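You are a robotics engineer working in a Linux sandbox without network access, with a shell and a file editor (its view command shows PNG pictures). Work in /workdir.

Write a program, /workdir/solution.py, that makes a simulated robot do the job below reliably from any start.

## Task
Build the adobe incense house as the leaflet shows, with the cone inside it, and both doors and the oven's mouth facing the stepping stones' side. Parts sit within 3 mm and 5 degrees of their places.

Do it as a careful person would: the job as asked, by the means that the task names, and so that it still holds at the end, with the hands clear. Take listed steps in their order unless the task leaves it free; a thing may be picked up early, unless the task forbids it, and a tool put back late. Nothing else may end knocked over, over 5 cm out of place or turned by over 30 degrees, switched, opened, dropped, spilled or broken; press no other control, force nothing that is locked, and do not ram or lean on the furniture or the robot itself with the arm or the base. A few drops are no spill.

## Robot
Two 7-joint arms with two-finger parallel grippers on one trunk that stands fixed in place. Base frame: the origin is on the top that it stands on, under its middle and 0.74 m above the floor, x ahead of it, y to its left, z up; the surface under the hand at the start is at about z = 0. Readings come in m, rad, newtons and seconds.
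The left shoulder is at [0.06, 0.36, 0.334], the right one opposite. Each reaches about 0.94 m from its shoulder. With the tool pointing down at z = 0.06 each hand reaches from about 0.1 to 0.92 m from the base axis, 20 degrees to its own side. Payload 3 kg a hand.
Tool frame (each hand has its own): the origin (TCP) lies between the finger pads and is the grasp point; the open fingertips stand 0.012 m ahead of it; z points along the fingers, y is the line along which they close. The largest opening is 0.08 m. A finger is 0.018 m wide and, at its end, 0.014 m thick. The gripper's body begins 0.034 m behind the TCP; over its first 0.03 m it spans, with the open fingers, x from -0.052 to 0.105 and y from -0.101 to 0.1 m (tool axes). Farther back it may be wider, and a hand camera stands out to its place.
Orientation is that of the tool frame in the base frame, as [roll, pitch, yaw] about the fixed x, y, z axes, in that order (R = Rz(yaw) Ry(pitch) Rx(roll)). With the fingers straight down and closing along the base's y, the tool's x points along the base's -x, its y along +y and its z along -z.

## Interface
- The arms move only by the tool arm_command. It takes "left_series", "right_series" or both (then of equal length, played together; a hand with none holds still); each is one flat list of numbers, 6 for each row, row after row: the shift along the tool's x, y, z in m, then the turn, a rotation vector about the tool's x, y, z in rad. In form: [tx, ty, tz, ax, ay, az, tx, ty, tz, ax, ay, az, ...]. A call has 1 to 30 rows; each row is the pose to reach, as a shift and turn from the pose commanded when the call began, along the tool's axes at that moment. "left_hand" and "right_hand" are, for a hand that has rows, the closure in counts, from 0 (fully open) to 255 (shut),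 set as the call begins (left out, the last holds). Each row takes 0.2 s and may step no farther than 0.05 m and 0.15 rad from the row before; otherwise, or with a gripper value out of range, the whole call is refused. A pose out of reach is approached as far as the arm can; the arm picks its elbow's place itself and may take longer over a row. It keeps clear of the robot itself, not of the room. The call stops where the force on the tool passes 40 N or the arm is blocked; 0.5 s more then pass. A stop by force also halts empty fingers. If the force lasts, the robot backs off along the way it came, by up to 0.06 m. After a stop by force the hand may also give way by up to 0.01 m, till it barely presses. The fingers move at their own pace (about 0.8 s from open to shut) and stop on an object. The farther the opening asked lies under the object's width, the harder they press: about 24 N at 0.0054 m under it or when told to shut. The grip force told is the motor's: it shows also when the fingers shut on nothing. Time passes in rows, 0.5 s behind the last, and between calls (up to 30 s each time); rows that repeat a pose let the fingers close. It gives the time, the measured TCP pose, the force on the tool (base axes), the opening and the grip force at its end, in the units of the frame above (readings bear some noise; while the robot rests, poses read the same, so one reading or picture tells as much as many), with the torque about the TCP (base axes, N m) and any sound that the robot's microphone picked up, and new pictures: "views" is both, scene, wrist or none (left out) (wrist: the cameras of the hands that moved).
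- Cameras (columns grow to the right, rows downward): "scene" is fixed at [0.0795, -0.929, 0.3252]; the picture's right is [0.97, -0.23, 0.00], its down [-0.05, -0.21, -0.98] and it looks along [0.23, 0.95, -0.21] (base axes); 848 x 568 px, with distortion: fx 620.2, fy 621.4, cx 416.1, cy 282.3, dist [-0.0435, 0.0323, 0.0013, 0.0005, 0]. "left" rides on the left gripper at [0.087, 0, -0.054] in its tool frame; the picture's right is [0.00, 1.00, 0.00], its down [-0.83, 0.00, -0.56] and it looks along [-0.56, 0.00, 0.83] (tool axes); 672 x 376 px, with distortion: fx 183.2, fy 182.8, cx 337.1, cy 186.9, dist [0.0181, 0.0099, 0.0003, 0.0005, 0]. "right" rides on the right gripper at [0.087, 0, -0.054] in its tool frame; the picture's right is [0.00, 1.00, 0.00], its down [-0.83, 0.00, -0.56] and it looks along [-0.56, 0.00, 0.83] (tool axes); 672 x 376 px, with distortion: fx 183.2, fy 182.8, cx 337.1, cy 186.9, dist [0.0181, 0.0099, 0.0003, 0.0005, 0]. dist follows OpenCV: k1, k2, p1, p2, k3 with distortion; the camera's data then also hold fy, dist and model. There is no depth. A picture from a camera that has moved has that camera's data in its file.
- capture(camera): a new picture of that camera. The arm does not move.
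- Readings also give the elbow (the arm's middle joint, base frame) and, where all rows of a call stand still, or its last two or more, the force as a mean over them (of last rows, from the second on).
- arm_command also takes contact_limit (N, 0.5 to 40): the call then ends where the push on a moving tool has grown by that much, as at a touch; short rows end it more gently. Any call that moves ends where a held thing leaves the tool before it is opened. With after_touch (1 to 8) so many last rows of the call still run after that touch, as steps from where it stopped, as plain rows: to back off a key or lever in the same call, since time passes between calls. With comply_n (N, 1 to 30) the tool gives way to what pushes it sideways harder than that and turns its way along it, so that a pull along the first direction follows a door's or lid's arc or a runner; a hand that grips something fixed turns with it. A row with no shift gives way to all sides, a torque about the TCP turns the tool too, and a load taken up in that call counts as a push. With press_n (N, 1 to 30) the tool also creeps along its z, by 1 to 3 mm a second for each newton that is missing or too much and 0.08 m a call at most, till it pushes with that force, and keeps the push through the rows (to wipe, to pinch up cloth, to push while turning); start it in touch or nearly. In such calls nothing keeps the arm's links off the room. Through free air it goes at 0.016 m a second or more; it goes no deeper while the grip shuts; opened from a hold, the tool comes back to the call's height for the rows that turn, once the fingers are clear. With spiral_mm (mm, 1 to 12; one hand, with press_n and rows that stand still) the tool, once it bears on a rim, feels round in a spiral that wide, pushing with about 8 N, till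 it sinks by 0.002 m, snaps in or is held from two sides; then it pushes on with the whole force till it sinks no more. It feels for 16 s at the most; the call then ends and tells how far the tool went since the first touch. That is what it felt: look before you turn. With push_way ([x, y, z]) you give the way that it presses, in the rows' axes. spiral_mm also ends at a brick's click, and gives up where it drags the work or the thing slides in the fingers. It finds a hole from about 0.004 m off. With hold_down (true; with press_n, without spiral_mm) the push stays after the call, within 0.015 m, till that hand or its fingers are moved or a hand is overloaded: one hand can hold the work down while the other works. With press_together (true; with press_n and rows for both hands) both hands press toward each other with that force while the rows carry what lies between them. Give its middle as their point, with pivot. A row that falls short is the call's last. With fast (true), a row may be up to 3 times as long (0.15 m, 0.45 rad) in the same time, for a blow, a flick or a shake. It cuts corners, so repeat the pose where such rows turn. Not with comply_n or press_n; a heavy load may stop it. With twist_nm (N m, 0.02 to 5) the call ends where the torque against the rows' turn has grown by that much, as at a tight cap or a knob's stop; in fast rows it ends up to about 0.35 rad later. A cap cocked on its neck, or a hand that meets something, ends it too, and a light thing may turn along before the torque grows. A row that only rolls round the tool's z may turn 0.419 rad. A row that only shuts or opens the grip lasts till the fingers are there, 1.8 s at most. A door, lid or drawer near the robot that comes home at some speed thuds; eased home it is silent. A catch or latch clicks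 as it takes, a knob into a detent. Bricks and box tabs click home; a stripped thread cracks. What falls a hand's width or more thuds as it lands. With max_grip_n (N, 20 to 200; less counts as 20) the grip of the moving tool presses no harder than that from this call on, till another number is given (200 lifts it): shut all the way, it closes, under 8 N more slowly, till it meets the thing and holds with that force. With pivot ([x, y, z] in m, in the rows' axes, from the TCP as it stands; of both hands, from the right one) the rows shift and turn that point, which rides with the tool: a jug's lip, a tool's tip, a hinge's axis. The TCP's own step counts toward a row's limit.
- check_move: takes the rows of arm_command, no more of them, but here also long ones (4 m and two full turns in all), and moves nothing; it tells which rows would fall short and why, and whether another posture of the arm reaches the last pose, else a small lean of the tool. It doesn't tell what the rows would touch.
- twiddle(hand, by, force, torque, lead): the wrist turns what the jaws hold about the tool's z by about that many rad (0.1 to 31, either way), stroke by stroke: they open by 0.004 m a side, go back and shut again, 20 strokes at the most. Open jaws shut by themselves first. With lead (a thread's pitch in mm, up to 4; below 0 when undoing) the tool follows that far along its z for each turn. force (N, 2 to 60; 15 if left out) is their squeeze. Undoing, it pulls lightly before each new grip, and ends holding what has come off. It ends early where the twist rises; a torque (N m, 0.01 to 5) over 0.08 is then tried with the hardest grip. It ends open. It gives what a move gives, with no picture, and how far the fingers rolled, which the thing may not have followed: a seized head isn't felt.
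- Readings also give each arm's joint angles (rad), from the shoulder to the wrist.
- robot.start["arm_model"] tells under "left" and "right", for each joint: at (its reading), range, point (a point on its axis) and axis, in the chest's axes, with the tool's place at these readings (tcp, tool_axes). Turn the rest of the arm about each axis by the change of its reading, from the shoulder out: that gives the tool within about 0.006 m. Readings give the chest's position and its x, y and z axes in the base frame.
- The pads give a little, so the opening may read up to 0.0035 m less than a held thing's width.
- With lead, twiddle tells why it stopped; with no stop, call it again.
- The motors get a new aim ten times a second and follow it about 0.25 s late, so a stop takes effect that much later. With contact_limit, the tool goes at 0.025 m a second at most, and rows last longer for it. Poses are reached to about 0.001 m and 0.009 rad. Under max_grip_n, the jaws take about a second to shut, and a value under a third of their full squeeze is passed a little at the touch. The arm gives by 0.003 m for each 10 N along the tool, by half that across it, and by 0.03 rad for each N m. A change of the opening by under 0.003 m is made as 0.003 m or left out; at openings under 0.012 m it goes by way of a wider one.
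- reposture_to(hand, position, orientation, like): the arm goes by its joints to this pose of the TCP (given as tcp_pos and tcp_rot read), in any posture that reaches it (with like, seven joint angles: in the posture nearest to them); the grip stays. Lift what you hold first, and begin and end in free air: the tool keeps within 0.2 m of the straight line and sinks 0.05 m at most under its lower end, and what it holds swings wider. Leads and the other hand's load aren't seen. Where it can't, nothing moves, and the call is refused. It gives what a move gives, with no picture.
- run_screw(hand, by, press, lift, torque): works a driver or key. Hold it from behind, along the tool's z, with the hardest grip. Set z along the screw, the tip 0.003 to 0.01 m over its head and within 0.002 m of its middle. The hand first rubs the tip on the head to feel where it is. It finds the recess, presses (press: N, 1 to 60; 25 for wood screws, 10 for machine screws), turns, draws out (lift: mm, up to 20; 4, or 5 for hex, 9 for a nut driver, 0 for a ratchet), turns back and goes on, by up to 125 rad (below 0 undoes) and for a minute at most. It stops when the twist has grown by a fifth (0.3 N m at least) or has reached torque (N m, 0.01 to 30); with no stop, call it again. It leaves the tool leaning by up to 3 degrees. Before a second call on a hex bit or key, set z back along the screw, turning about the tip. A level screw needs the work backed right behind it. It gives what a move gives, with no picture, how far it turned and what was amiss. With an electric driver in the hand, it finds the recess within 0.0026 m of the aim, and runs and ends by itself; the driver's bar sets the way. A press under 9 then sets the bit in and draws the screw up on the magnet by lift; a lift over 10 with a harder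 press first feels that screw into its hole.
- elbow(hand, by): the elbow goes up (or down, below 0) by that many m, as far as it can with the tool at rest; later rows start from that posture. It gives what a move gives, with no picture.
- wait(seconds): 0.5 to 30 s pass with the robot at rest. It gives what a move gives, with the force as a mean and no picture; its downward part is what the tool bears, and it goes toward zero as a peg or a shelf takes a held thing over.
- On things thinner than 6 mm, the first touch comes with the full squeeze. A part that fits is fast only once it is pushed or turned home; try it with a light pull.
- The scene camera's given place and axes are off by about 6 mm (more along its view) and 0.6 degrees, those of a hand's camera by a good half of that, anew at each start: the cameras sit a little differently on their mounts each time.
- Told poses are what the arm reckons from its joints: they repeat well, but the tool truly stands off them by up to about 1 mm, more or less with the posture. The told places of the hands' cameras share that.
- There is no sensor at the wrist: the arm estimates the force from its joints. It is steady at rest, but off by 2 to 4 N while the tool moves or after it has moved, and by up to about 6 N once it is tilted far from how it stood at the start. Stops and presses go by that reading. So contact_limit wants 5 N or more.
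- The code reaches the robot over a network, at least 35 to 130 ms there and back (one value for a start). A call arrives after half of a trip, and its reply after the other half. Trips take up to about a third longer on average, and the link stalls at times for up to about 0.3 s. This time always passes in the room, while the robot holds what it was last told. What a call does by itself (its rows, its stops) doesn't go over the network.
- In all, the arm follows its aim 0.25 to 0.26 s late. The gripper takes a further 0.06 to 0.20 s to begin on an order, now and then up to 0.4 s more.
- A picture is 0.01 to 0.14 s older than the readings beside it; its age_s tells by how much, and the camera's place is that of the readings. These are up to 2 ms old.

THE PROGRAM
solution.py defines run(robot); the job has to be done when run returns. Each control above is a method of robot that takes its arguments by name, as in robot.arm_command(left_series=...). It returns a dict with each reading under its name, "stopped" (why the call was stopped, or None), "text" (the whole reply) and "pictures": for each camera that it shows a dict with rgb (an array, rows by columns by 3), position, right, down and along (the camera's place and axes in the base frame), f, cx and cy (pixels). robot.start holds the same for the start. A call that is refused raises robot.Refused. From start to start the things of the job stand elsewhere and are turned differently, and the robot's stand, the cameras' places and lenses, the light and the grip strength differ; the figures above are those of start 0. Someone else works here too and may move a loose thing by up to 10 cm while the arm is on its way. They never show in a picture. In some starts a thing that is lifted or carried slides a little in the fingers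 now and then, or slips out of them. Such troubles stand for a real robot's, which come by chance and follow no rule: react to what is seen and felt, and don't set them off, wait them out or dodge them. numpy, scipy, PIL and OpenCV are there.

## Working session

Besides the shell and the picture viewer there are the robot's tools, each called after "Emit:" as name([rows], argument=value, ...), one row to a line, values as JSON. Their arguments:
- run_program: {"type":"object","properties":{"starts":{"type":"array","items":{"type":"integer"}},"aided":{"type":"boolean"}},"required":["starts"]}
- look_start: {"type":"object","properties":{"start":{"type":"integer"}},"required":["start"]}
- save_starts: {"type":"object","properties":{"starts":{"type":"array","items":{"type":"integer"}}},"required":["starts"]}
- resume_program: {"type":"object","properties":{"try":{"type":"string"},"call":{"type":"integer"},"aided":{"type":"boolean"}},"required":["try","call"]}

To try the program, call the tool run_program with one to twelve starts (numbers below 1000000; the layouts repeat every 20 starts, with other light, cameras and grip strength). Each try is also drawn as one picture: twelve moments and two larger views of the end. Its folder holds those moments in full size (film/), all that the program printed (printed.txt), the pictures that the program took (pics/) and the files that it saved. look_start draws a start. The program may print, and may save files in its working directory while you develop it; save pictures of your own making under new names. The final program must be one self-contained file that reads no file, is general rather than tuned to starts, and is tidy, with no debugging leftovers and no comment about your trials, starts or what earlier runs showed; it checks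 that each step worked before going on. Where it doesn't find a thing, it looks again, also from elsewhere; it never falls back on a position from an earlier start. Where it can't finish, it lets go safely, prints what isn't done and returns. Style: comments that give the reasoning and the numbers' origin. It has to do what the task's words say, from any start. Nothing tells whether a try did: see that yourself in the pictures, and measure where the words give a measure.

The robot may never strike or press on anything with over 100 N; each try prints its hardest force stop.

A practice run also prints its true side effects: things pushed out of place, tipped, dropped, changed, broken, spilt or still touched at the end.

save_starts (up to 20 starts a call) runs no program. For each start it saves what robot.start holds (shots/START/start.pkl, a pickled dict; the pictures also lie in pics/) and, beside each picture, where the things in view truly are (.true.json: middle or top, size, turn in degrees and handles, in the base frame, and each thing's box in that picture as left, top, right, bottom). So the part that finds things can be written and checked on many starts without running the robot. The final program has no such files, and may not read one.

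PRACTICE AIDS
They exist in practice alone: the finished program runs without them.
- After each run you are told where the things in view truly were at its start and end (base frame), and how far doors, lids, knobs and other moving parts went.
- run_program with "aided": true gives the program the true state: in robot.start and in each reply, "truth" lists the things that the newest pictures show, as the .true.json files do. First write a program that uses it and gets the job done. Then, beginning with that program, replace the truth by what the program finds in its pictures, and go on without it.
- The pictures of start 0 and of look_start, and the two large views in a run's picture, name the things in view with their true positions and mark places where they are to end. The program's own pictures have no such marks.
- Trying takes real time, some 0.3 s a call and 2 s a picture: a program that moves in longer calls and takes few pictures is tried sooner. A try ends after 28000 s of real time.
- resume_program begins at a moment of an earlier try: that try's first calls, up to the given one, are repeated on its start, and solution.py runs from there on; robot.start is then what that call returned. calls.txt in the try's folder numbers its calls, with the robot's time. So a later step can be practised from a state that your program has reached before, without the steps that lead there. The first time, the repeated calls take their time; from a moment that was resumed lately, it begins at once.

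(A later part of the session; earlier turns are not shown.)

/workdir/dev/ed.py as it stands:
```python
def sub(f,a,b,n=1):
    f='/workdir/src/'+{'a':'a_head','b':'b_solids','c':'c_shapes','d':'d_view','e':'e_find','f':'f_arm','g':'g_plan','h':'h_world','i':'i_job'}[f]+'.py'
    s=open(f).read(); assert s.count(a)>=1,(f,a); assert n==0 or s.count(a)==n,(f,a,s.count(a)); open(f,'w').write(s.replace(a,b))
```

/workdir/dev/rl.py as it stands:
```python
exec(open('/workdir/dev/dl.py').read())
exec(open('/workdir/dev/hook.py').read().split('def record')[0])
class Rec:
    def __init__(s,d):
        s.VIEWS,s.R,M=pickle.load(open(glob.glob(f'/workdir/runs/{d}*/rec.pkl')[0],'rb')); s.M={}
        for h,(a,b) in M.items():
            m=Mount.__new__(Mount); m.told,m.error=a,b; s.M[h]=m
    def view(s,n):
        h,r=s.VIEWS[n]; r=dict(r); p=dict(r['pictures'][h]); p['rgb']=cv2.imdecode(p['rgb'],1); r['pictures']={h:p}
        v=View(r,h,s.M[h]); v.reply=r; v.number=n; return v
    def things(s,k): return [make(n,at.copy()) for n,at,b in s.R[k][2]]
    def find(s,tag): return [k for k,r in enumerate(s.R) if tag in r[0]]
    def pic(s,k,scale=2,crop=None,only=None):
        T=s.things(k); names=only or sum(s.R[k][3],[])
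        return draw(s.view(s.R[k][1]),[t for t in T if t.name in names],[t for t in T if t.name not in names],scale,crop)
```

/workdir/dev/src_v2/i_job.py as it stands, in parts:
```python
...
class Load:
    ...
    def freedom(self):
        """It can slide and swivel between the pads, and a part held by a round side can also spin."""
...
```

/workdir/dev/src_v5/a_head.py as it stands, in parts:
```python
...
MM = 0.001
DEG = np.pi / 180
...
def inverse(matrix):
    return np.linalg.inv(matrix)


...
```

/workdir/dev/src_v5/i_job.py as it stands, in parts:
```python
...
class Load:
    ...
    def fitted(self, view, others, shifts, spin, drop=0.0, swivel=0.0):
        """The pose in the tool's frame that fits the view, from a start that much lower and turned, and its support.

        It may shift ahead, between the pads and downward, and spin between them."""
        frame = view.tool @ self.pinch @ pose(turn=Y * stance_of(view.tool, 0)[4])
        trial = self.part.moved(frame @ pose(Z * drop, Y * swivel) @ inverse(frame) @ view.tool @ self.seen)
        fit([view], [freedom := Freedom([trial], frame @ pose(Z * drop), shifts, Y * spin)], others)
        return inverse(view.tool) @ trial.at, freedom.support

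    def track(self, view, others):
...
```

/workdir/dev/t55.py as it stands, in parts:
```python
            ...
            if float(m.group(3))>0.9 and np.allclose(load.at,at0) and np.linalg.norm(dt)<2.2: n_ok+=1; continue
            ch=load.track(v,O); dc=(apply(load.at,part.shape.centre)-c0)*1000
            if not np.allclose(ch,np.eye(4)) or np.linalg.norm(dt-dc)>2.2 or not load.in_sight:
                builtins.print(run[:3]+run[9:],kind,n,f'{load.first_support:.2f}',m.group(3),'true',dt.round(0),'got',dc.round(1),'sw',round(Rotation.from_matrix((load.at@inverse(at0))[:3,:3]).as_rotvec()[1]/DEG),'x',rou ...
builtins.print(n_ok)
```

```bash
cd /workdir; cat dev/dl.py; cat dev/ed.py; sed -n 1,120p src/e_find.py
```

```text
import os,glob,pickle,sys,json,time
for f in sorted(glob.glob('/workdir/src/*.py')): exec(compile(open(f).read(),f,'exec'))
np.set_printoptions(precision=1,suppress=True,linewidth=200,floatmode="fixed",sign=" ")
def vec(T): return np.r_[T[:3,3]*1000,Rotation.from_matrix(T[:3,:3]).as_rotvec()/DEG]
def draw(view,things,others=(),scale=2,crop=None,gain=1.2,edges=True):
    im=cv2.resize(np.clip(view.rgb[...,::-1]*float(gain),0,255).astype('uint8'),None,fx=scale,fy=scale,interpolation=cv2.INTER_CUBIC)
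    allp=[]
    for t in things:
        o=visible_outline(view,t,[u for u in list(things)+list(others) if u is not t])
        if not len(o[0]): continue
        px=view.project(apply(t.at,o[0])); n,tg,w=measure_edges(view,t,o,2); allp.append(px)
        for p,q,ww in zip(px,tg,w):
            ok=ww>0 and np.linalg.norm(p-q)<1.3
            cv2.circle(im,tuple(int(round(v*16)) for v in (p+0.5)*scale-0.5),10 if scale<3 else 16,(0,255,0) if ok else (255,0,255),-1,cv2.LINE_AA,4)
    if crop:
        c=np.vstack(allp) if allp else np.array([[336,188.]]); c=(c.min(0)+c.max(0))/2*scale
        im=cv2.getRectSubPix(im,crop,tuple(np.round(c)+0.5))
    return im
def sheet(ims,n,name='/workdir/pics/a.png'):
    ims=list(ims)+[np.zeros_like(ims[0])]*(-len(ims)%n)
    cv2.imwrite(name,np.vstack([np.hstack(ims[k:k+n]) for k in range(0,len(ims),n)]))
def truth_of(L):
    T={}
    for l in L:
        for t in l[2].get('truth',[]): T[(t['name'],tuple(t['centre']))]=t
    return list(T.values())
MS=np.r_[[5*MM]*3,[0.5*DEG]*3]; SS=np.r_[[0.3*MM]*3,[0.05*DEG]*3]
def calibrate_log(L,M=None,verbose=False):
    t=[t for t in truth_of(L) if 'plinth' in t['name']][0]
    M={h:Mount([r for _,hh,r in L if hh==h and h in r['pictures']][0],h) for h in SIDE}; out={}
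    for h in SIDE:
        V=[View(r,hh,M[hh]) for tag,hh,r in L if tag in('calib','clay yard plinth') and hh==h and hh in r['pictures']]
        P=Thing('plinth',PLINTH,flat_pose(*t['centre'][:2],t['yaw']*DEG))
        fr=Freedom([P],P.at,(0.01,0.01,0.0007),(0.15*DEG,0.15*DEG,0.1)); fit(V,[fr],reaches=(16,12,8,6,4,3,2,2),mount_spread=MS)
        out[h]=(V,P,fr)
        if verbose: print(h,vec(M[h].error),fr.total*([1000]*3+[57.3]*3),fr.seen,round(fr.support,2))
    return M,out
def ortho(v,T,o,ex,ey,ur,vr,res,grid=5,gain=1.3):
    us=np.arange(ur[0],ur[1],res); vs=np.arange(vr[1],vr[0],-res)
    u,w=np.meshgrid(us,vs); P=np.array(o)+u[...,None]*np.array(ex)+w[...,None]*np.array(ey)
    uv=v.project(apply(T,P*MM)).astype('f'); im=cv2.remap(np.ascontiguousarray(v.rgb[...,::-1]),uv[...,0],uv[...,1],cv2.INTER_CUBIC)
    im=np.clip(im*gain,0,255).astype('uint8'); ov=im.copy()
    for g in np.arange(np.ceil(ur[0]/grid),ur[1]/grid)*grid:
        x=int(round((g-ur[0])/res)); cv2.line(ov,(x,0),(x,im.shape[0]),(255,255,0) if g%10==0 else (128,128,128),1)
    for g in np.arange(np.ceil(vr[0]/grid),vr[1]/grid)*grid:
        y=int(round((vr[1]-g)/res)); cv2.line(ov,(0,y),(im.shape[1],y),(255,255,0) if g%10==0 else (128,128,128),1)
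    im=cv2.addWeighted(im,0.75,ov,0.25,0)
    for g in np.arange(np.ceil(ur[0]/10),ur[1]/10)*10: cv2.putText(im,f'{g:.0f}',(int((g-ur[0])/res)+1,10),0,0.35,(0,255,255))
    for g in np.arange(np.ceil(vr[0]/10),vr[1]/10)*10: cv2.putText(im,f'{g:.0f}',(0,int((vr[1]-g)/res)-1),0,0.35,(0,255,255))
    return im
def tpose(t,z=0): return flat_pose(*t['centre'][:2],t['yaw']*DEG,z)
X_,Y_,Z_=np.eye(3)
def load(f,tags=None,calibrated=True):
    C=pickle.load(open('/workdir/dev/cache.pkl','rb')); L=pickle.load(open(f,'rb'))
    M={h:Mount([r for _,hh,r in L if hh==h and h in r['pictures']][0],h) for h in SIDE}
    if calibrated:
        for h in M: M[h].error=C[f][0][h]
    V=[]
    for tag,h,r in L:
        if h in r['pictures'] and (tags is None or tag in tags):
            v=View(r,h,M[h]); v.tag=tag; V.append(v)
    return V,C[f][1]
LOGS=sorted(glob.glob('runs/00[789]_*/log.pkl'))
KIND={'clay yard plinth':('plinth',0,0),'door wall':('door wall',9,0),'plain wall':('plain wall',9,0),'short wall':('short wall',9,0),'roof beam':('beam',14,0),'flat roof':('roof',0,0),'upper room':('room',0,0),
'chimney pot':('chimney',0,0),'incense holder':('holder',0,0),'incense cone':('cone',0,0),'dome oven':('oven',0,0),'clay cactus':('cactus',0,0),'slotted drying block':('rack',0,0),'ribbed drying board':('board',0,90),
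'extruder barrel':('barrel',0,0),'adobe house leaflet':('leaflet',0,90),'extruder leaflet':('leaflet',0,90)}
def scene(T):
    S=[]
    for t in T:
        if t['name'] in KIND:
            k,z,a=KIND[t['name']]; at=tpose(t,z*MM)@flat_pose(0,0,a*DEG)
            S.append(make(k,at@flat_pose(-0.0965,0) if k=='leaflet' else at))
    return S
PLINTH=SHAPES['plinth']
def sub(f,a,b,n=1):
    f='/workdir/src/'+{'a':'a_head','b':'b_solids','c':'c_shapes','d':'d_view','e':'e_find','f':'f_arm','g':'g_plan','h':'h_world','i':'i_job'}[f]+'.py'
    s=open(f).read(); assert s.count(a)>=1,(f,a); assert n==0 or s.count(a)==n,(f,a,s.count(a)); open(f,'w').write(s.replace(a,b))


# ----------------------------------------------------------------------------
# Finding things
# ----------------------------------------------------------------------------

# A patch is there if this share of it has its colour: the doors are thin teal frames.
PATCH_SHARE = {"teal": 0.04, "soot": 0.15}


class Overview:
    """A view redrawn without distortion, so that a level plane maps to it by a homography."""

    def __init__(self, view):
        self.view = view
        self.lens = np.array([[view.focal[0], 0, view.middle[0]], [0, view.focal[1], view.middle[1]], [0, 0, 1]])
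        self.size = view.rgb.shape[1::-1]
        self.tones = cv2.undistort(view.tones, self.lens, view.distortion)
        self.filled = cv2.undistort(np.ones(view.rgb.shape[:2], np.float32), self.lens, view.distortion) > 0.99
        self.covers = {}

    def cover(self, things):
        """A picture of the height at which each sight line meets one of these things."""
        view, (width, height) = self.view, self.size
        pixels = np.mgrid[:height // 4, :width // 4][::-1].reshape(2, -1).T * 4 + 1.5
        rays = unit(np.c_[(pixels - view.middle) / view.focal, np.ones(len(pixels))]) @ view.camera[:3, :3].T
        depth = np.full(len(rays), np.inf)
        for thing in things + BODY + hand_things(view.tool, view.opening):
            key = id(thing.shape), thing.at.tobytes()
            if key not in self.covers:
                self.covers[key] = cast([thing], view.eye, rays)[0].astype(np.float32)
            depth = np.minimum(depth, self.covers[key])
        heights = np.where(np.isfinite(depth), view.eye[2] + rays[:, 2] * np.minimum(depth, 9), -1)
        heights = ndimage.maximum_filter(np.where(rays[:, 2] < -0.1, heights, 1).reshape(height // 4, width // 4), 3)
        return np.where(self.filled, cv2.resize(heights, self.size, interpolation=cv2.INTER_NEAREST), 1).astype(np.float32)

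    def level(self, image, xs, ys, z, outside):
        """What the image shows at the cells of a level grid."""
        grid = np.array([[xs[1] - xs[0], 0, xs[0]], [0, ys[1] - ys[0], ys[0]], [0, 0, z], [0, 0, 1]])
        homography = self.lens @ inverse(self.view.camera)[:3] @ grid
        return cv2.warpPerspective(image, homography, (len(xs), len(ys)), None,
                                   cv2.INTER_LINEAR | cv2.WARP_INVERSE_MAP, borderValue=outside)


def level_weights(overviews, covers, xs, ys, z):
    """How much each view counts at the cells of a level grid: the nearer the more, and nothing where it is blocked."""
    weights = []
    for overview, cover in zip(overviews, covers):
        eye, along = overview.view.eye, overview.view.camera[:3, 2]
        dx, dy, dz = np.float32(xs - eye[0])[None], np.float32(ys - eye[1])[:, None], z - eye[2]
        clear = (overview.level(cover, xs, ys, z, 1) < z) & (dx * along[0] + dy * along[1] + dz * along[2] > 0.01)
        weights.append(clear * 0.3 ** 2 / np.maximum(dx ** 2 + dy ** 2 + dz ** 2, 0.15 ** 2))
    return np.float32(weights)


def level_scores(overviews, weights, maps, xs, ys, z):
    """How well each cell suits the inside of a thing whose colour the maps show, and the air beside it.

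    A point inside a thing has its colour from every side; a point just beside it has
    another colour from at least one side."""
    shares = np.array([overview.level(image, xs, ys, z, 0) for overview, image in zip(overviews, maps)])
    inside = (shares * weights).sum(0) / (weights.sum(0) + 0.15 * np.sqrt(len(overviews)))
    return np.float32([inside, np.where(weights.any(0), 1 - np.where(weights > 0, shares, 1).min(0), 0.7)])


def section(things, z, half, cell):
    """The colours of some things where a level plane cuts them, on a square grid of cells."""
    axis = np.arange(-half, half + 1) * cell
    points = np.stack(np.broadcast_arrays(axis[None], axis[:, None], z), -1)
    colours = np.full(points.shape[:2], "", "U8")
    for thing in things:
        own = apply(inverse(thing.at), points)
        for piece in thing.shape.pieces:
            near = ((own >= piece.points.min(0)) & (own <= piece.points.max(0))).all(-1)
            near[near] = (own[near] @ piece.planes[:, :3].T + piece.planes[:, 3]).max(1) < 0
            colours[near] = piece.colour
    return colours


def propose(overviews, things, others, area, turns, count=3):
    """The likeliest places (score, pose) in an area (x0, x1, y0, y1) for a rigid group of things.

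    Four level sections through the group are scored at every place and turn."""
    points = np.vstack([thing.points for thing in things])
    radius = np.linalg.norm(points[:, :2], axis=1).max()
    cell = 3 * MM if radius < 80 * MM else 5 * MM
    half = int((radius + 10 * MM) / cell) + 1
    xs, ys = (np.arange(low - half * cell, high + half * cell, cell) for low, high in (area[:2], area[2:]))
    covers = [overview.cover(others) for overview in overviews]
    size = [fft.next_fast_len(len(axis), True) for axis in (ys, xs)]
    maps, layers = {}, []
    for z in points[:, 2].min() + np.ptp(points[:, 2]) * np.array([0.18, 0.3, 0.65, 0.95]):
        weights = level_weights(overviews, covers, xs, ys, z)
        # The section is cut three times finer than the grid, so that thin things keep their weight.
        colours = section(things, z, 3 * half + 1, cell / 3)
        for colour in sorted(set(np.unique(colours)) & set(COLOURS)):
            if colour not in maps:
                maps[colour] = [np.float32(membership(colour, overview.tones)) for overview in overviews]
            scores = level_scores(overviews, weights, maps[colour], xs, ys, z)
            away = ndimage.distance_transform_edt(colours != colour) * cell / 3
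            masks = [cv2.blur(np.float32(mask), (3, 3)) for mask in (away == 0, (away > 2 * MM) & (away < 9 * MM))]
            share = (away == 0).sum() / np.isin(colours, list(COLOURS)).sum()
            layers.append((min(1, 0.15 + share), fft.rfft2(scores, size), masks))
    best = np.zeros((len(ys) - 2 * half, len(xs) - 2 * half))
    best_turn = np.zeros_like(best)
    for turn in turns:
        matrix = cv2.getRotationMatrix2D((3 * half + 1.0,) * 2, -turn / DEG, 1)
        total = 0
        for weight, spectra, masks in layers:
            kernels = np.array([cv2.warpAffine(mask, matrix, mask.shape)[1::3, 1::3] for mask in masks])
            kernels /= kernels.sum((1, 2), keepdims=True) + 1e-6
            means = fft.irfft2(spectra * fft.rfft2(kernels, size).conj(), size)
            total = total + weight * np.log(means[:, :best.shape[0], :best.shape[1]].prod(0) + 0.1)
        total = np.exp(total / sum(layer[0] for layer in layers)) - 0.1
        best_turn[total > best] = turn
        best = np.maximum(best, total)
    found = []
    for _ in range(count):
        row, column = np.unravel_index(best.argmax(), best.shape)
        found.append((best[row, column], flat_pose(xs[column + half], ys[row + half], best_turn[row, column])))
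```

```bash
cd /workdir; sed -n 120,345p src/e_find.py
```

```text
        found.append((best[row, column], flat_pose(xs[column + half], ys[row + half], best_turn[row, column])))
        cv2.circle(best, (int(column), int(row)), min(half, int(50 * MM / cell)), 0, -1)
    return found


def colour_match(views, things, others):
    """For each colour of the things: how many pixels should show it, and the share that do."""
    tally = {}
    for view in views:
        pixels = view.project(np.vstack([thing.points for thing in things]))
        low, high = np.maximum(pixels.min(0), 1), np.minimum(pixels.max(0), np.array(view.rgb.shape[1::-1]) - 2)
        if (high - low).min() < 2:
            continue
        step = max(1.0, np.sqrt(np.prod(high - low) / 2500))
        pixels = np.mgrid[low[0]:high[0]:step, low[1]:high[1]:step].reshape(2, -1).T
        _, index, colours = cast(things + others + BODY + hand_things(view.tool, view.opening), view.eye, view.rays(pixels))
        own = (index >= 0) & (index < len(things))
        for colour in set(colours[own]) & set(COLOURS):
            shares = membership(colour, sample(view.tones, pixels[own & (colours == colour)]))
            tally[colour] = tally.get(colour, 0) + np.array([len(shares), shares.sum()]) * step ** 2
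    return {colour: (area, matched / area) for colour, (area, matched) in tally.items()}


def nearest_views(views, things, others, count):
    """The views that show the most of the things' outlines."""
    centre = np.mean([thing.centre for thing in things], axis=0)
    views = [view for view in views if view.inside(view.project(centre), -60)]
    shown = [sum(len(visible_outline(view, thing, others, 6)[0]) for thing in things) for view in views]
    return [views[number] for number in np.argsort(shown)[::-1][:count] if shown[number] > 2]


def settle(views, things, others, slack=5 * MM, reaches=(6, 4, 2.5, 2)):
    """Fit a group that rests on something level; gives the share of its outline that is borne out."""
    freedom = Freedom(things, flat_pose(*things[0].centre[:2]), (slack, slack, 0.6 * MM), (0, 0, 8 * DEG))
    if views:
        fit(views, [freedom], others, reaches)
    return freedom.support if views and freedom.seen >= 12 else 0.0


def refit(views, things, others, frame, shifts, turns):
    """Fit a group that most likely is where it was; gives its freedom.

    A wide search may snap onto a neighbouring edge, so it counts only where it is borne out as well as a narrow one."""
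    freedoms = [Freedom([thing.moved(thing.at) for thing in things], frame, shifts, turns) for _ in range(2)]
    fit(views, freedoms[:1], others)
    fit(views, freedoms[1:], others, (2.5, 2, 2))
    best = max(freedoms, key=lambda freedom: freedom.support)
    for thing, fitted in zip(things, best.things):
        thing.at = fitted.at
    return best


def locate(overviews, things, others, area, turns, sketch=None, count=5):
    """The group at its best-supported place in the area, and that support.

    The true place has at least 70 % of its outline on edges; look-alikes stay well under that."""
    views = [overview.view for overview in overviews]
    best = None, 0.0
    proposals = propose(overviews, sketch or things, others, area, turns, count)
    for score, at in proposals:
        if score < max(0.2, 0.65 * proposals[0][0]) or best[1] > 0.75:
            break
        trial = [thing.moved(at @ thing.at) for thing in things]
        support = settle(nearest_views(views, trial, others, 5), trial, others)
        if support > best[1]:
            best = trial, support
    return best


def patch_evidence(views, thing, others):
    """A door's teal or the mouth's black counts for a pose where it shows, and against it where it is missing."""
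    return sum(area * (share - PATCH_SHARE[colour])
               for colour, (area, share) in colour_match(views, [thing], others).items() if colour in PATCH_SHARE)


def edge_evidence(views, thing, others):
    """Each point of the outline counts for a pose if it lies on an edge, and otherwise against it; rims count most."""
    total = 0.0
    for view in views:
        outline = visible_outline(view, thing, others, 1.5)
        if len(outline[0]):
            total += (measure_edges(view, thing, outline, 1.5)[2] - 0.4) @ np.where(outline[4], 1, 0.4)
    return total


def has_patch(thing):
    return any(piece.colour in PATCH_SHARE for piece in thing.shape.pieces)


def heading_margin(views, thing, others, ways):
    """Turn the thing to the best of so many headings that look alike; gives the lead of that one."""
    turns = np.arange(ways) * 2 * np.pi / ways
    evidence = patch_evidence if has_patch(thing) else edge_evidence
    scores = np.array([evidence(views, thing.moved(thing.at @ flat_pose(0, 0, turn)), others) for turn in turns])
    best = scores.argmax()
    thing.at = thing.at @ flat_pose(0, 0, turns[best])
    return scores[best] - scores[np.abs(wrap(turns - turns[best])) > 45 * DEG].max()


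def borne_out(views, thing, others):
    """How many points of the thing's outline the views show, and the share of them that lie on an edge."""
    freedom = Freedom([thing.moved(thing.at)], thing.at, (0, 0, 0), (0, 0, 0))
    fit(views, [freedom], others, (2.5,))
    return freedom.seen, freedom.support


CELL = 3 * MM
QUARTER_TURNS = Rotation.create_group("O")


def colour_maps(overviews, part):
    colours = {piece.colour for piece in part.shape.pieces}
    return [np.float32(np.max([membership(colour, overview.tones) for colour in colours], 0)) for overview in overviews]


def colour_spots(overviews, part, others):
    """Up to three places where a lost part's colours show with nothing known to account for them, likeliest first."""
    xs, ys = np.arange(-0.05, 0.7, CELL), np.arange(-0.65, 0.65, CELL)
    covers, maps = [overview.cover(others) for overview in overviews], colour_maps(overviews, part)
    # It may lie on the table or on one of the bases. Few parts roll farther than 0.2 m.
    scores = np.max([level_scores(overviews, level_weights(overviews, covers, xs, ys, z), maps, xs, ys, z)[0]
                     for z in (6 * MM, 20 * MM)], 0)
    scores = cv2.GaussianBlur(scores, (0, 0), 1.5) / (1 + (np.hypot(xs - part.centre[0], ys[:, None] - part.centre[1]) / 0.25) ** 2)
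    for _ in range(3):
        row, column = np.unravel_index(scores.argmax(), scores.shape)
        if scores[row, column] > 0.25:
            print(f"     spot {part.name} {scores[row, column]:.2f} {xs[column]:.3f} {ys[row]:.3f}")  # DEV
            yield np.array([xs[column], ys[row], 0])
        cv2.circle(scores, (int(column), int(row)), int(60 * MM / CELL), 0, -1)


def colour_volumes(overviews, part, others, point):
    """For a box of cells round a point: the level scores for a part's colours, the heights above what is
    known to be there, and the box's first corner."""
    xs, ys, zs = point[0] + np.arange(-50, 51) * CELL, point[1] + np.arange(-50, 51) * CELL, np.arange(-1, 45) * CELL
    covers, maps = [overview.cover(others) for overview in overviews], colour_maps(overviews, part)
    # These views are so near that a single one would count as proof.
    inside, beside = np.transpose([level_scores(overviews, level_weights(overviews, covers, xs, ys, z) / 4, maps, xs, ys, z)
                                   for z in zs], (1, 3, 2, 0))
    inside[..., 0], beside[..., 0] = -1, 0.7
    ground = top_heights(others, np.stack(np.broadcast_arrays(xs[:, None], ys, 0), -1).reshape(-1, 3))
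    return inside, beside, zs - ground.reshape(len(xs), len(ys), 1), np.array([xs[0], ys[0], zs[0]])


def rough_poses(part, inside, beside, heights, corner, level):
    """The three likeliest poses of a part, either lying level on one of its six sides or anyhow.

    A crowd of random poses climbs toward those in which the part's inside has its colour and the air beside it has not."""
    random, shape = np.random.default_rng(0), part.shape
    shell = shape.scatter(2 * MM, 8 * MM)
    outward = unit(np.transpose([shape.distance(shell + axis * MM) - shape.distance(shell - axis * MM) for axis in (X, Y, Z)]))
    probes = shape.bulk - shape.centre, shell - shape.centre

    def score(centres, turns):
        body, air = (((turns.as_matrix() @ own.T + (centres - corner)[..., None]) / CELL).transpose(1, 0, 2) for own in probes)
        coloured, clear, height = (ndimage.map_coordinates(volume, cells, order=1, mode="nearest")
                                   for volume, cells in ((inside, body), (beside, air), (heights, body)))
        # Views from above tell nothing of the air over and under a part, and leave its height open;
        # but it most likely lies on something that is known.
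        sideways = (1.05 - (turns.as_matrix()[:, 2] @ outward.T) ** 2) ** 2
        floating = np.clip(height.min(1) / (12 * MM), 0.1, 1)
        return np.maximum(coloured.mean(1), 0) ** 1.5 * np.average(clear, 1, sideways) * (1 - 0.4 * floating)

    cells = np.indices(inside.shape).reshape(3, -1).T * CELL
    chances = np.maximum(inside, 0).ravel() ** 4 * np.exp(-np.linalg.norm(cells - (0.15, 0.15, 0), axis=1) / 0.05)
    centres = corner + random.choice(cells, 2400, p=chances / chances.sum())
    axes = Z if level else np.ones(3)
    turns = Rotation.from_rotvec(random.normal(0, 4, centres.shape) * axes) * QUARTER_TURNS[random.integers(24, size=len(centres))]
    scores = score(centres, turns)
    for step in np.geomspace(1, 0.05, 70):
        trial = centres + random.normal(0, step * shape.radius / 5, centres.shape)
        trial_turns = Rotation.from_rotvec(random.normal(0, step * 0.4, centres.shape) * axes) * turns
        scores = np.c_[scores, score(trial, trial_turns)]
        better, kept = scores.argmax(1)[:, None] > 0, np.argsort(-scores.max(1))[:int(len(scores) * 0.965)]
        centres, scores = np.where(better, trial, centres)[kept], scores.max(1)[kept]
        turns = Rotation.from_quat(np.where(better, trial_turns.as_quat(), turns.as_quat())[kept])
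    found = []
    for centre, turn, own_score in zip(centres, turns.as_rotvec(), scores):
        trial = part.moved(pose(centre, turn) @ pose(-shape.centre))
        if own_score > max(0.5 * scores[0], 0.12) and all(overlap(trial, other) < 0.7 for other in found):
            found.append(trial)
            print(f"       rough {level} {own_score:.2f}", show(pose(centre, turn))) if len(found) < 4 and os.environ.get("V") else 0  # DEV
    return found[:3]


def look_alikes(thing):
    """The thing, turned about its middle in each way that leaves the box round it much the same."""
    size, middle, found = thing.shape.high - thing.shape.low, pose(thing.shape.centre), {}
    for turn in QUARTER_TURNS:
        axes = turn.as_matrix().round() + 0.0
        if np.abs(np.abs(axes) @ size - size).max() < 14 * MM:
            key = axes[:, 2] if thing.name in ROUND + ("oven",) else np.abs(axes[:, 0]) if thing.name == "beam" else axes
            found.setdefault(key.tobytes(), thing.moved(thing.at @ middle @ pose(turn=turn.as_rotvec()) @ inverse(middle)))
    return list(found.values())


def recognise(overviews, part, others, point):
    """The evidence for a part's best pose near a point, any way up, that pose's support, and the part in that pose."""
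    views = [overview.view for overview in overviews]

    def judged(trial, reaches):
        fit(views, [freedom := Freedom([trial], pose(trial.centre), [5 * MM] * 3, [10 * DEG] * 3)], others, reaches)
        if any(overlap(trial, other) > 0.6 for other in others):
            return 0, 0, trial
        # Where nothing tells one end from the other, upright is likeliest. The oven's mouth is left for later.
        evidence = edge_evidence(views, trial, others) + 8 * trial.at[2, 2]
        if has_patch(trial) and trial.name != "oven":
            evidence += patch_evidence(views, trial, others) / 4
        return evidence, freedom.support, trial

    volumes = colour_volumes(overviews, part, others, point)
    trials = rough_poses(part, *volumes, True) + rough_poses(part, *volumes, False) if volumes[0].max() > 0.4 else []
    if np.linalg.norm((part.centre - point)[:2]) < 0.15:
        trials.append(part.moved(part.at))
    results = [judged(trial, (8, 5, 3, 2)) for trial in trials] or [(0, 0, None)]
    for _ in range(2):
        best = max(results, key=lambda result: result[0])
        if best[1] > 0.35:
            results += [judged(trial, (6, 4, 2.5, 2)) for trial in look_alikes(best[2])]
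            print("     alikes", part.name, *[f"{e:.0f}/{s:.2f}/{tilt_of(t.at) / DEG:.0f}" for e, s, t in sorted(results, key=lambda result: -result[0])[:8]])  # DEV
        if max(result[0] for result in results) < best[0] + 20:
            break
    return max(results, key=lambda result: result[0])
```

```bash
cd /workdir; export OMP_NUM_THREADS=1; python3 - <<'E'
exec(open('/workdir/dev/ed.py').read())
sub('i','''        return inverse(view.tool) @ trial.at, freedom.support
''','''        self.dbg = getattr(self, "dbg", []) + [(round(freedom.support, 2), int(freedom.seen), round(freedom.sigma[4] / DEG, 1), round(freedom.sigma[2] / MM, 1))]  # DEV
        return inverse(view.tool) @ trial.at, freedom.support
''')
E
sed -i 's/ch=load.track(v,O); dc=/load.dbg=load.dbg[:1]; b0=borne_out([v],load.part.moved(v.tool@load.seen),O); ch=load.track(v,O); dc=/; s/,flush=True)/,"first",load.dbg[0],"before",int(b0[0]),round(b0[1],2),"best",max(load.dbg[1:],default=None),flush=True)/' dev/t55.py
(timeout 550 python3 dev/t55.py '020*' '021*' > /tmp/a.txt 2>&1 &) ; timeout 550 python3 dev/t55.py '022*' '023*' > /tmp/b.txt 2>&1; sleep 5; cat /tmp/a.txt /tmp/b.txt
```

```text
02040 holder 25 0.80 0.98 true [-3.0  0.0 -1.0] got [-1.9  0.0 -0.6] sw -13 x 1   first (np.float64(0.8), 41, np.float64(0.5), np.float64(0.3)) before 41 0.41 best (np.float64(0.9), 58, np.float64(0.6), np.float64(0.0))
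02166 beam 44 0.72 0.55 true [ 0.0 -0.0  0.0] got [-0.2  0.0 -0.0] sw -4 x 0   first (np.float64(0.72), 53, np.float64(0.4), np.float64(0.7)) before 53 0.57 best (np.float64(0.74), 57, np.float64(0.6), np.float64(0.0))
261
02280 chimney 113 0.94 0.02 true [ 0.0 -1.0 18.0] got [  0.0   0.0  17.6] sw 0 x 0   first (np.float64(0.94), 50, np.float64(0.5), np.float64(0.4)) before 48 0.06 best (np.float64(1.0), 54, np.float64(0.0), np.float64(0.2))
02280 roof 165 0.92 0.31 true [-0.0 -0.0  6.0] got [ 0.0 -0.0  6.1] sw 0 x 0   first (np.float64(0.92), 73, np.float64(0.4), np.float64(0.4)) before 118 0.25 best (np.float64(0.87), 115, np.float64(0.0), np.float64(0.1))
02293 beam 76 0.95 0.82 true [-1.0  0.0  4.0] got [-0.0  0.0  0.0] sw 0 x 49 BAD  first (np.float64(0.95), 133, np.float64(0.4), np.float64(0.6)) before 133 0.84 best None
02293 beam 77 0.95 0.96 true [-0.0 -0.0  4.0] got [-0.1 -0.0  2.4] sw -3 x 49   first (np.float64(0.95), 133, np.float64(0.4), np.float64(0.6)) before 133 0.8 best (np.float64(0.99), 136, np.float64(1.0), np.float64(0.0))
02293 oven 145 0.79 0.26 true [-0.0  0.0  4.0] got [-1.0  0.0  4.4] sw 0 x -1   first (np.float64(0.79), 58, np.float64(0.5), np.float64(0.6)) before 58 0.28 best (np.float64(1.0), 59, np.float64(0.0), np.float64(0.2))
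023102 oven 114 0.94 0.18 true [-0.0  0.0  4.0] got [-1.3 -0.0  3.2] sw 2 x -3   first (np.float64(0.94), 53, np.float64(0.5), np.float64(0.9)) before 50 0.2 best (np.float64(0.98), 52, np.float64(5.7), np.float64(1.7))
023102 oven 225 0.71 0.20 true [ 1.0 -0.0  5.0] got [-0.0  0.0  5.5] sw 0 x 0   first (np.float64(0.71), 63, np.float64(0.5), np.float64(0.5)) before 64 0.2 best (np.float64(0.95), 65, np.float64(0.0), np.float64(0.2))
02374 beam 68 0.94 0.71 true [-0.0  0.0  4.0] got [ 0.0 -0.0  0.0] sw 0 x 49 BAD  first (np.float64(0.94), 139, np.float64(0.4), np.float64(0.6)) before 139 0.78 best (np.float64(0.9), 143, np.float64(0.7), np.float64(0.0))
02374 beam 69 0.94 0.90 true [-0.0 -0.0  4.0] got [ 0.0 -0.0  0.0] sw 0 x 49 BAD  first (np.float64(0.94), 139, np.float64(0.4), np.float64(0.6)) before 139 0.76 best (np.float64(0.9), 143, np.float64(0.7), np.float64(0.0))
02374 beam 70 0.94 0.89 true [ 0.0 -0.0  3.0] got [ 0.0 -0.0  0.0] sw 0 x 49 BAD  first (np.float64(0.94), 139, np.float64(0.4), np.float64(0.6)) before 139 0.78 best (np.float64(0.9), 143, np.float64(0.7), np.float64(0.0))
02374 beam 76 1.00 0.51 true [-0.0  0.0  2.0] got [-0.2 -0.0  4.3] sw -5 x 49   first (np.float64(1.0), 139, np.float64(0.4), np.float64(0.6)) before 139 0.5 best (np.float64(0.86), 145, np.float64(0.5), np.float64(0.0))
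02374 beam 77 1.00 0.95 true [ 0.0  0.0  2.0] got [-0.2 -0.0  4.3] sw -5 x 49 BAD  first (np.float64(1.0), 139, np.float64(0.4), np.float64(0.6)) before 145 0.88 best None
02374 beam 78 1.00 0.84 true [-0.0  0.0  2.0] got [-0.2 -0.0  4.3] sw -5 x 49 BAD  first (np.float64(1.0), 139, np.float64(0.4), np.float64(0.6)) before 145 0.81 best (np.float64(0.84), 145, np.float64(0.0), np.float64(0.3))
02374 oven 114 0.89 0.33 true [ 0.0  0.0  4.0] got [-0.0  0.0  4.1] sw 0 x 0   first (np.float64(0.89), 70, np.float64(0.5), np.float64(0.5)) before 67 0.34 best (np.float64(0.93), 70, np.float64(0.0), np.float64(0.2))
02374 oven 117 0.89 0.57 true [-0.0  1.0 10.0] got [ 0.4  0.0  9.9] sw 0 x 0   first (np.float64(0.89), 70, np.float64(0.5), np.float64(0.5)) before 50 0.56 best (np.float64(0.91), 33, np.float64(0.0), np.float64(0.3))
02375 beam 79 0.98 0.79 true [ 1.0 -0.0  1.0] got [-4.5  0.4 10.0] sw -11 x 49 BAD  first (np.float64(0.98), 149, np.float64(0.5), np.float64(0.4)) before 149 0.68 best (np.float64(0.89), 125, np.float64(1.8), np.float64(1.1))
02375 oven 108 0.87 0.61 true [ 1.0  1.0 -0.0] got [ 0.0  0.0 -0.8] sw 0 x 1   first (np.float64(0.87), 70, np.float64(0.5), np.float64(0.5)) before 69 0.65 best (np.float64(0.94), 67, np.float64(0.0), np.float64(0.2))
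02377 beam 68 1.00 0.91 true [-1.0  1.0  2.0] got [ 0.0  0.0  0.0] sw 0 x 49   first (np.float64(1.0), 137, np.float64(0.4), np.float64(0.6)) before 137 0.91 best None
02377 roof 113 0.98 0.22 true [-1.0 -1.0  3.0] got [-0.0  0.0  2.6] sw 0 x 0   first (np.float64(0.98), 130, np.float64(0.3), np.float64(0.3)) before 135 0.25 best (np.float64(0.94), 129, np.float64(0.0), np.float64(0.1))
02377 chimney 127 0.80 0.28 true [-0.0 -0.0  3.0] got [ 0.3 -0.2  3.0] sw 7 x 1   first (np.float64(0.8), 50, np.float64(0.5), np.float64(0.3)) before 49 0.27 best (np.float64(0.84), 43, np.float64(1.3), np.float64(0.5))
02377 chimney 129 0.80 0.60 true [-1.0 -0.0  4.0] got [ 2.3 -0.2  2.4] sw 24 x 1 BAD  first (np.float64(0.8), 50, np.float64(0.5), np.float64(0.3)) before 23 0.65 best (np.float64(0.92), 13, np.float64(1.9), np.float64(0.0))
02377 chimney 130 0.80 0.70 true [-1.0 -1.0  4.0] got [ 6.8 -0.2 12.1] sw 24 x 1 BAD  first (np.float64(0.8), 50, np.float64(0.5), np.float64(0.3)) before 13 0.54 best (np.float64(1.0), 12, np.float64(0.0), np.float64(0.4))
02378 beam 91 0.90 0.75 true [-0.0 -1.0  0.0] got [ 0.2 -0.2  0.7] sw -1 x 49   first (np.float64(0.9), 141, np.float64(0.4), np.float64(0.6)) before 142 0.63 best (np.float64(0.83), 143, np.float64(0.7), np.float64(1.1))
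02391 beam 68 0.90 0.73 true [ 0.0 -1.0 -0.0] got [ 0.0 -0.0 -0.6] sw 0 x 49   first (np.float64(0.9), 137, np.float64(0.4), np.float64(0.6)) before 137 0.71 best (np.float64(0.88), 139, np.float64(0.0), np.float64(0.9))
02396 beam 76 0.90 0.60 true [-1.0 -0.0  3.0] got [ 0.0  0.0  0.0] sw 0 x 49 BAD  first (np.float64(0.9), 143, np.float64(0.4), np.float64(0.3)) before 135 0.7 best (np.float64(0.82), 147, np.float64(0.5), np.float64(0.0))
02396 beam 78 0.90 0.72 true [-1.0 -0.0  2.0] got [-0.4  0.0  4.7] sw -6 x 49 BAD  first (np.float64(0.9), 143, np.float64(0.4), np.float64(0.3)) before 135 0.64 best (np.float64(0.79), 147, np.float64(0.5), np.float64(0.0))
414
```

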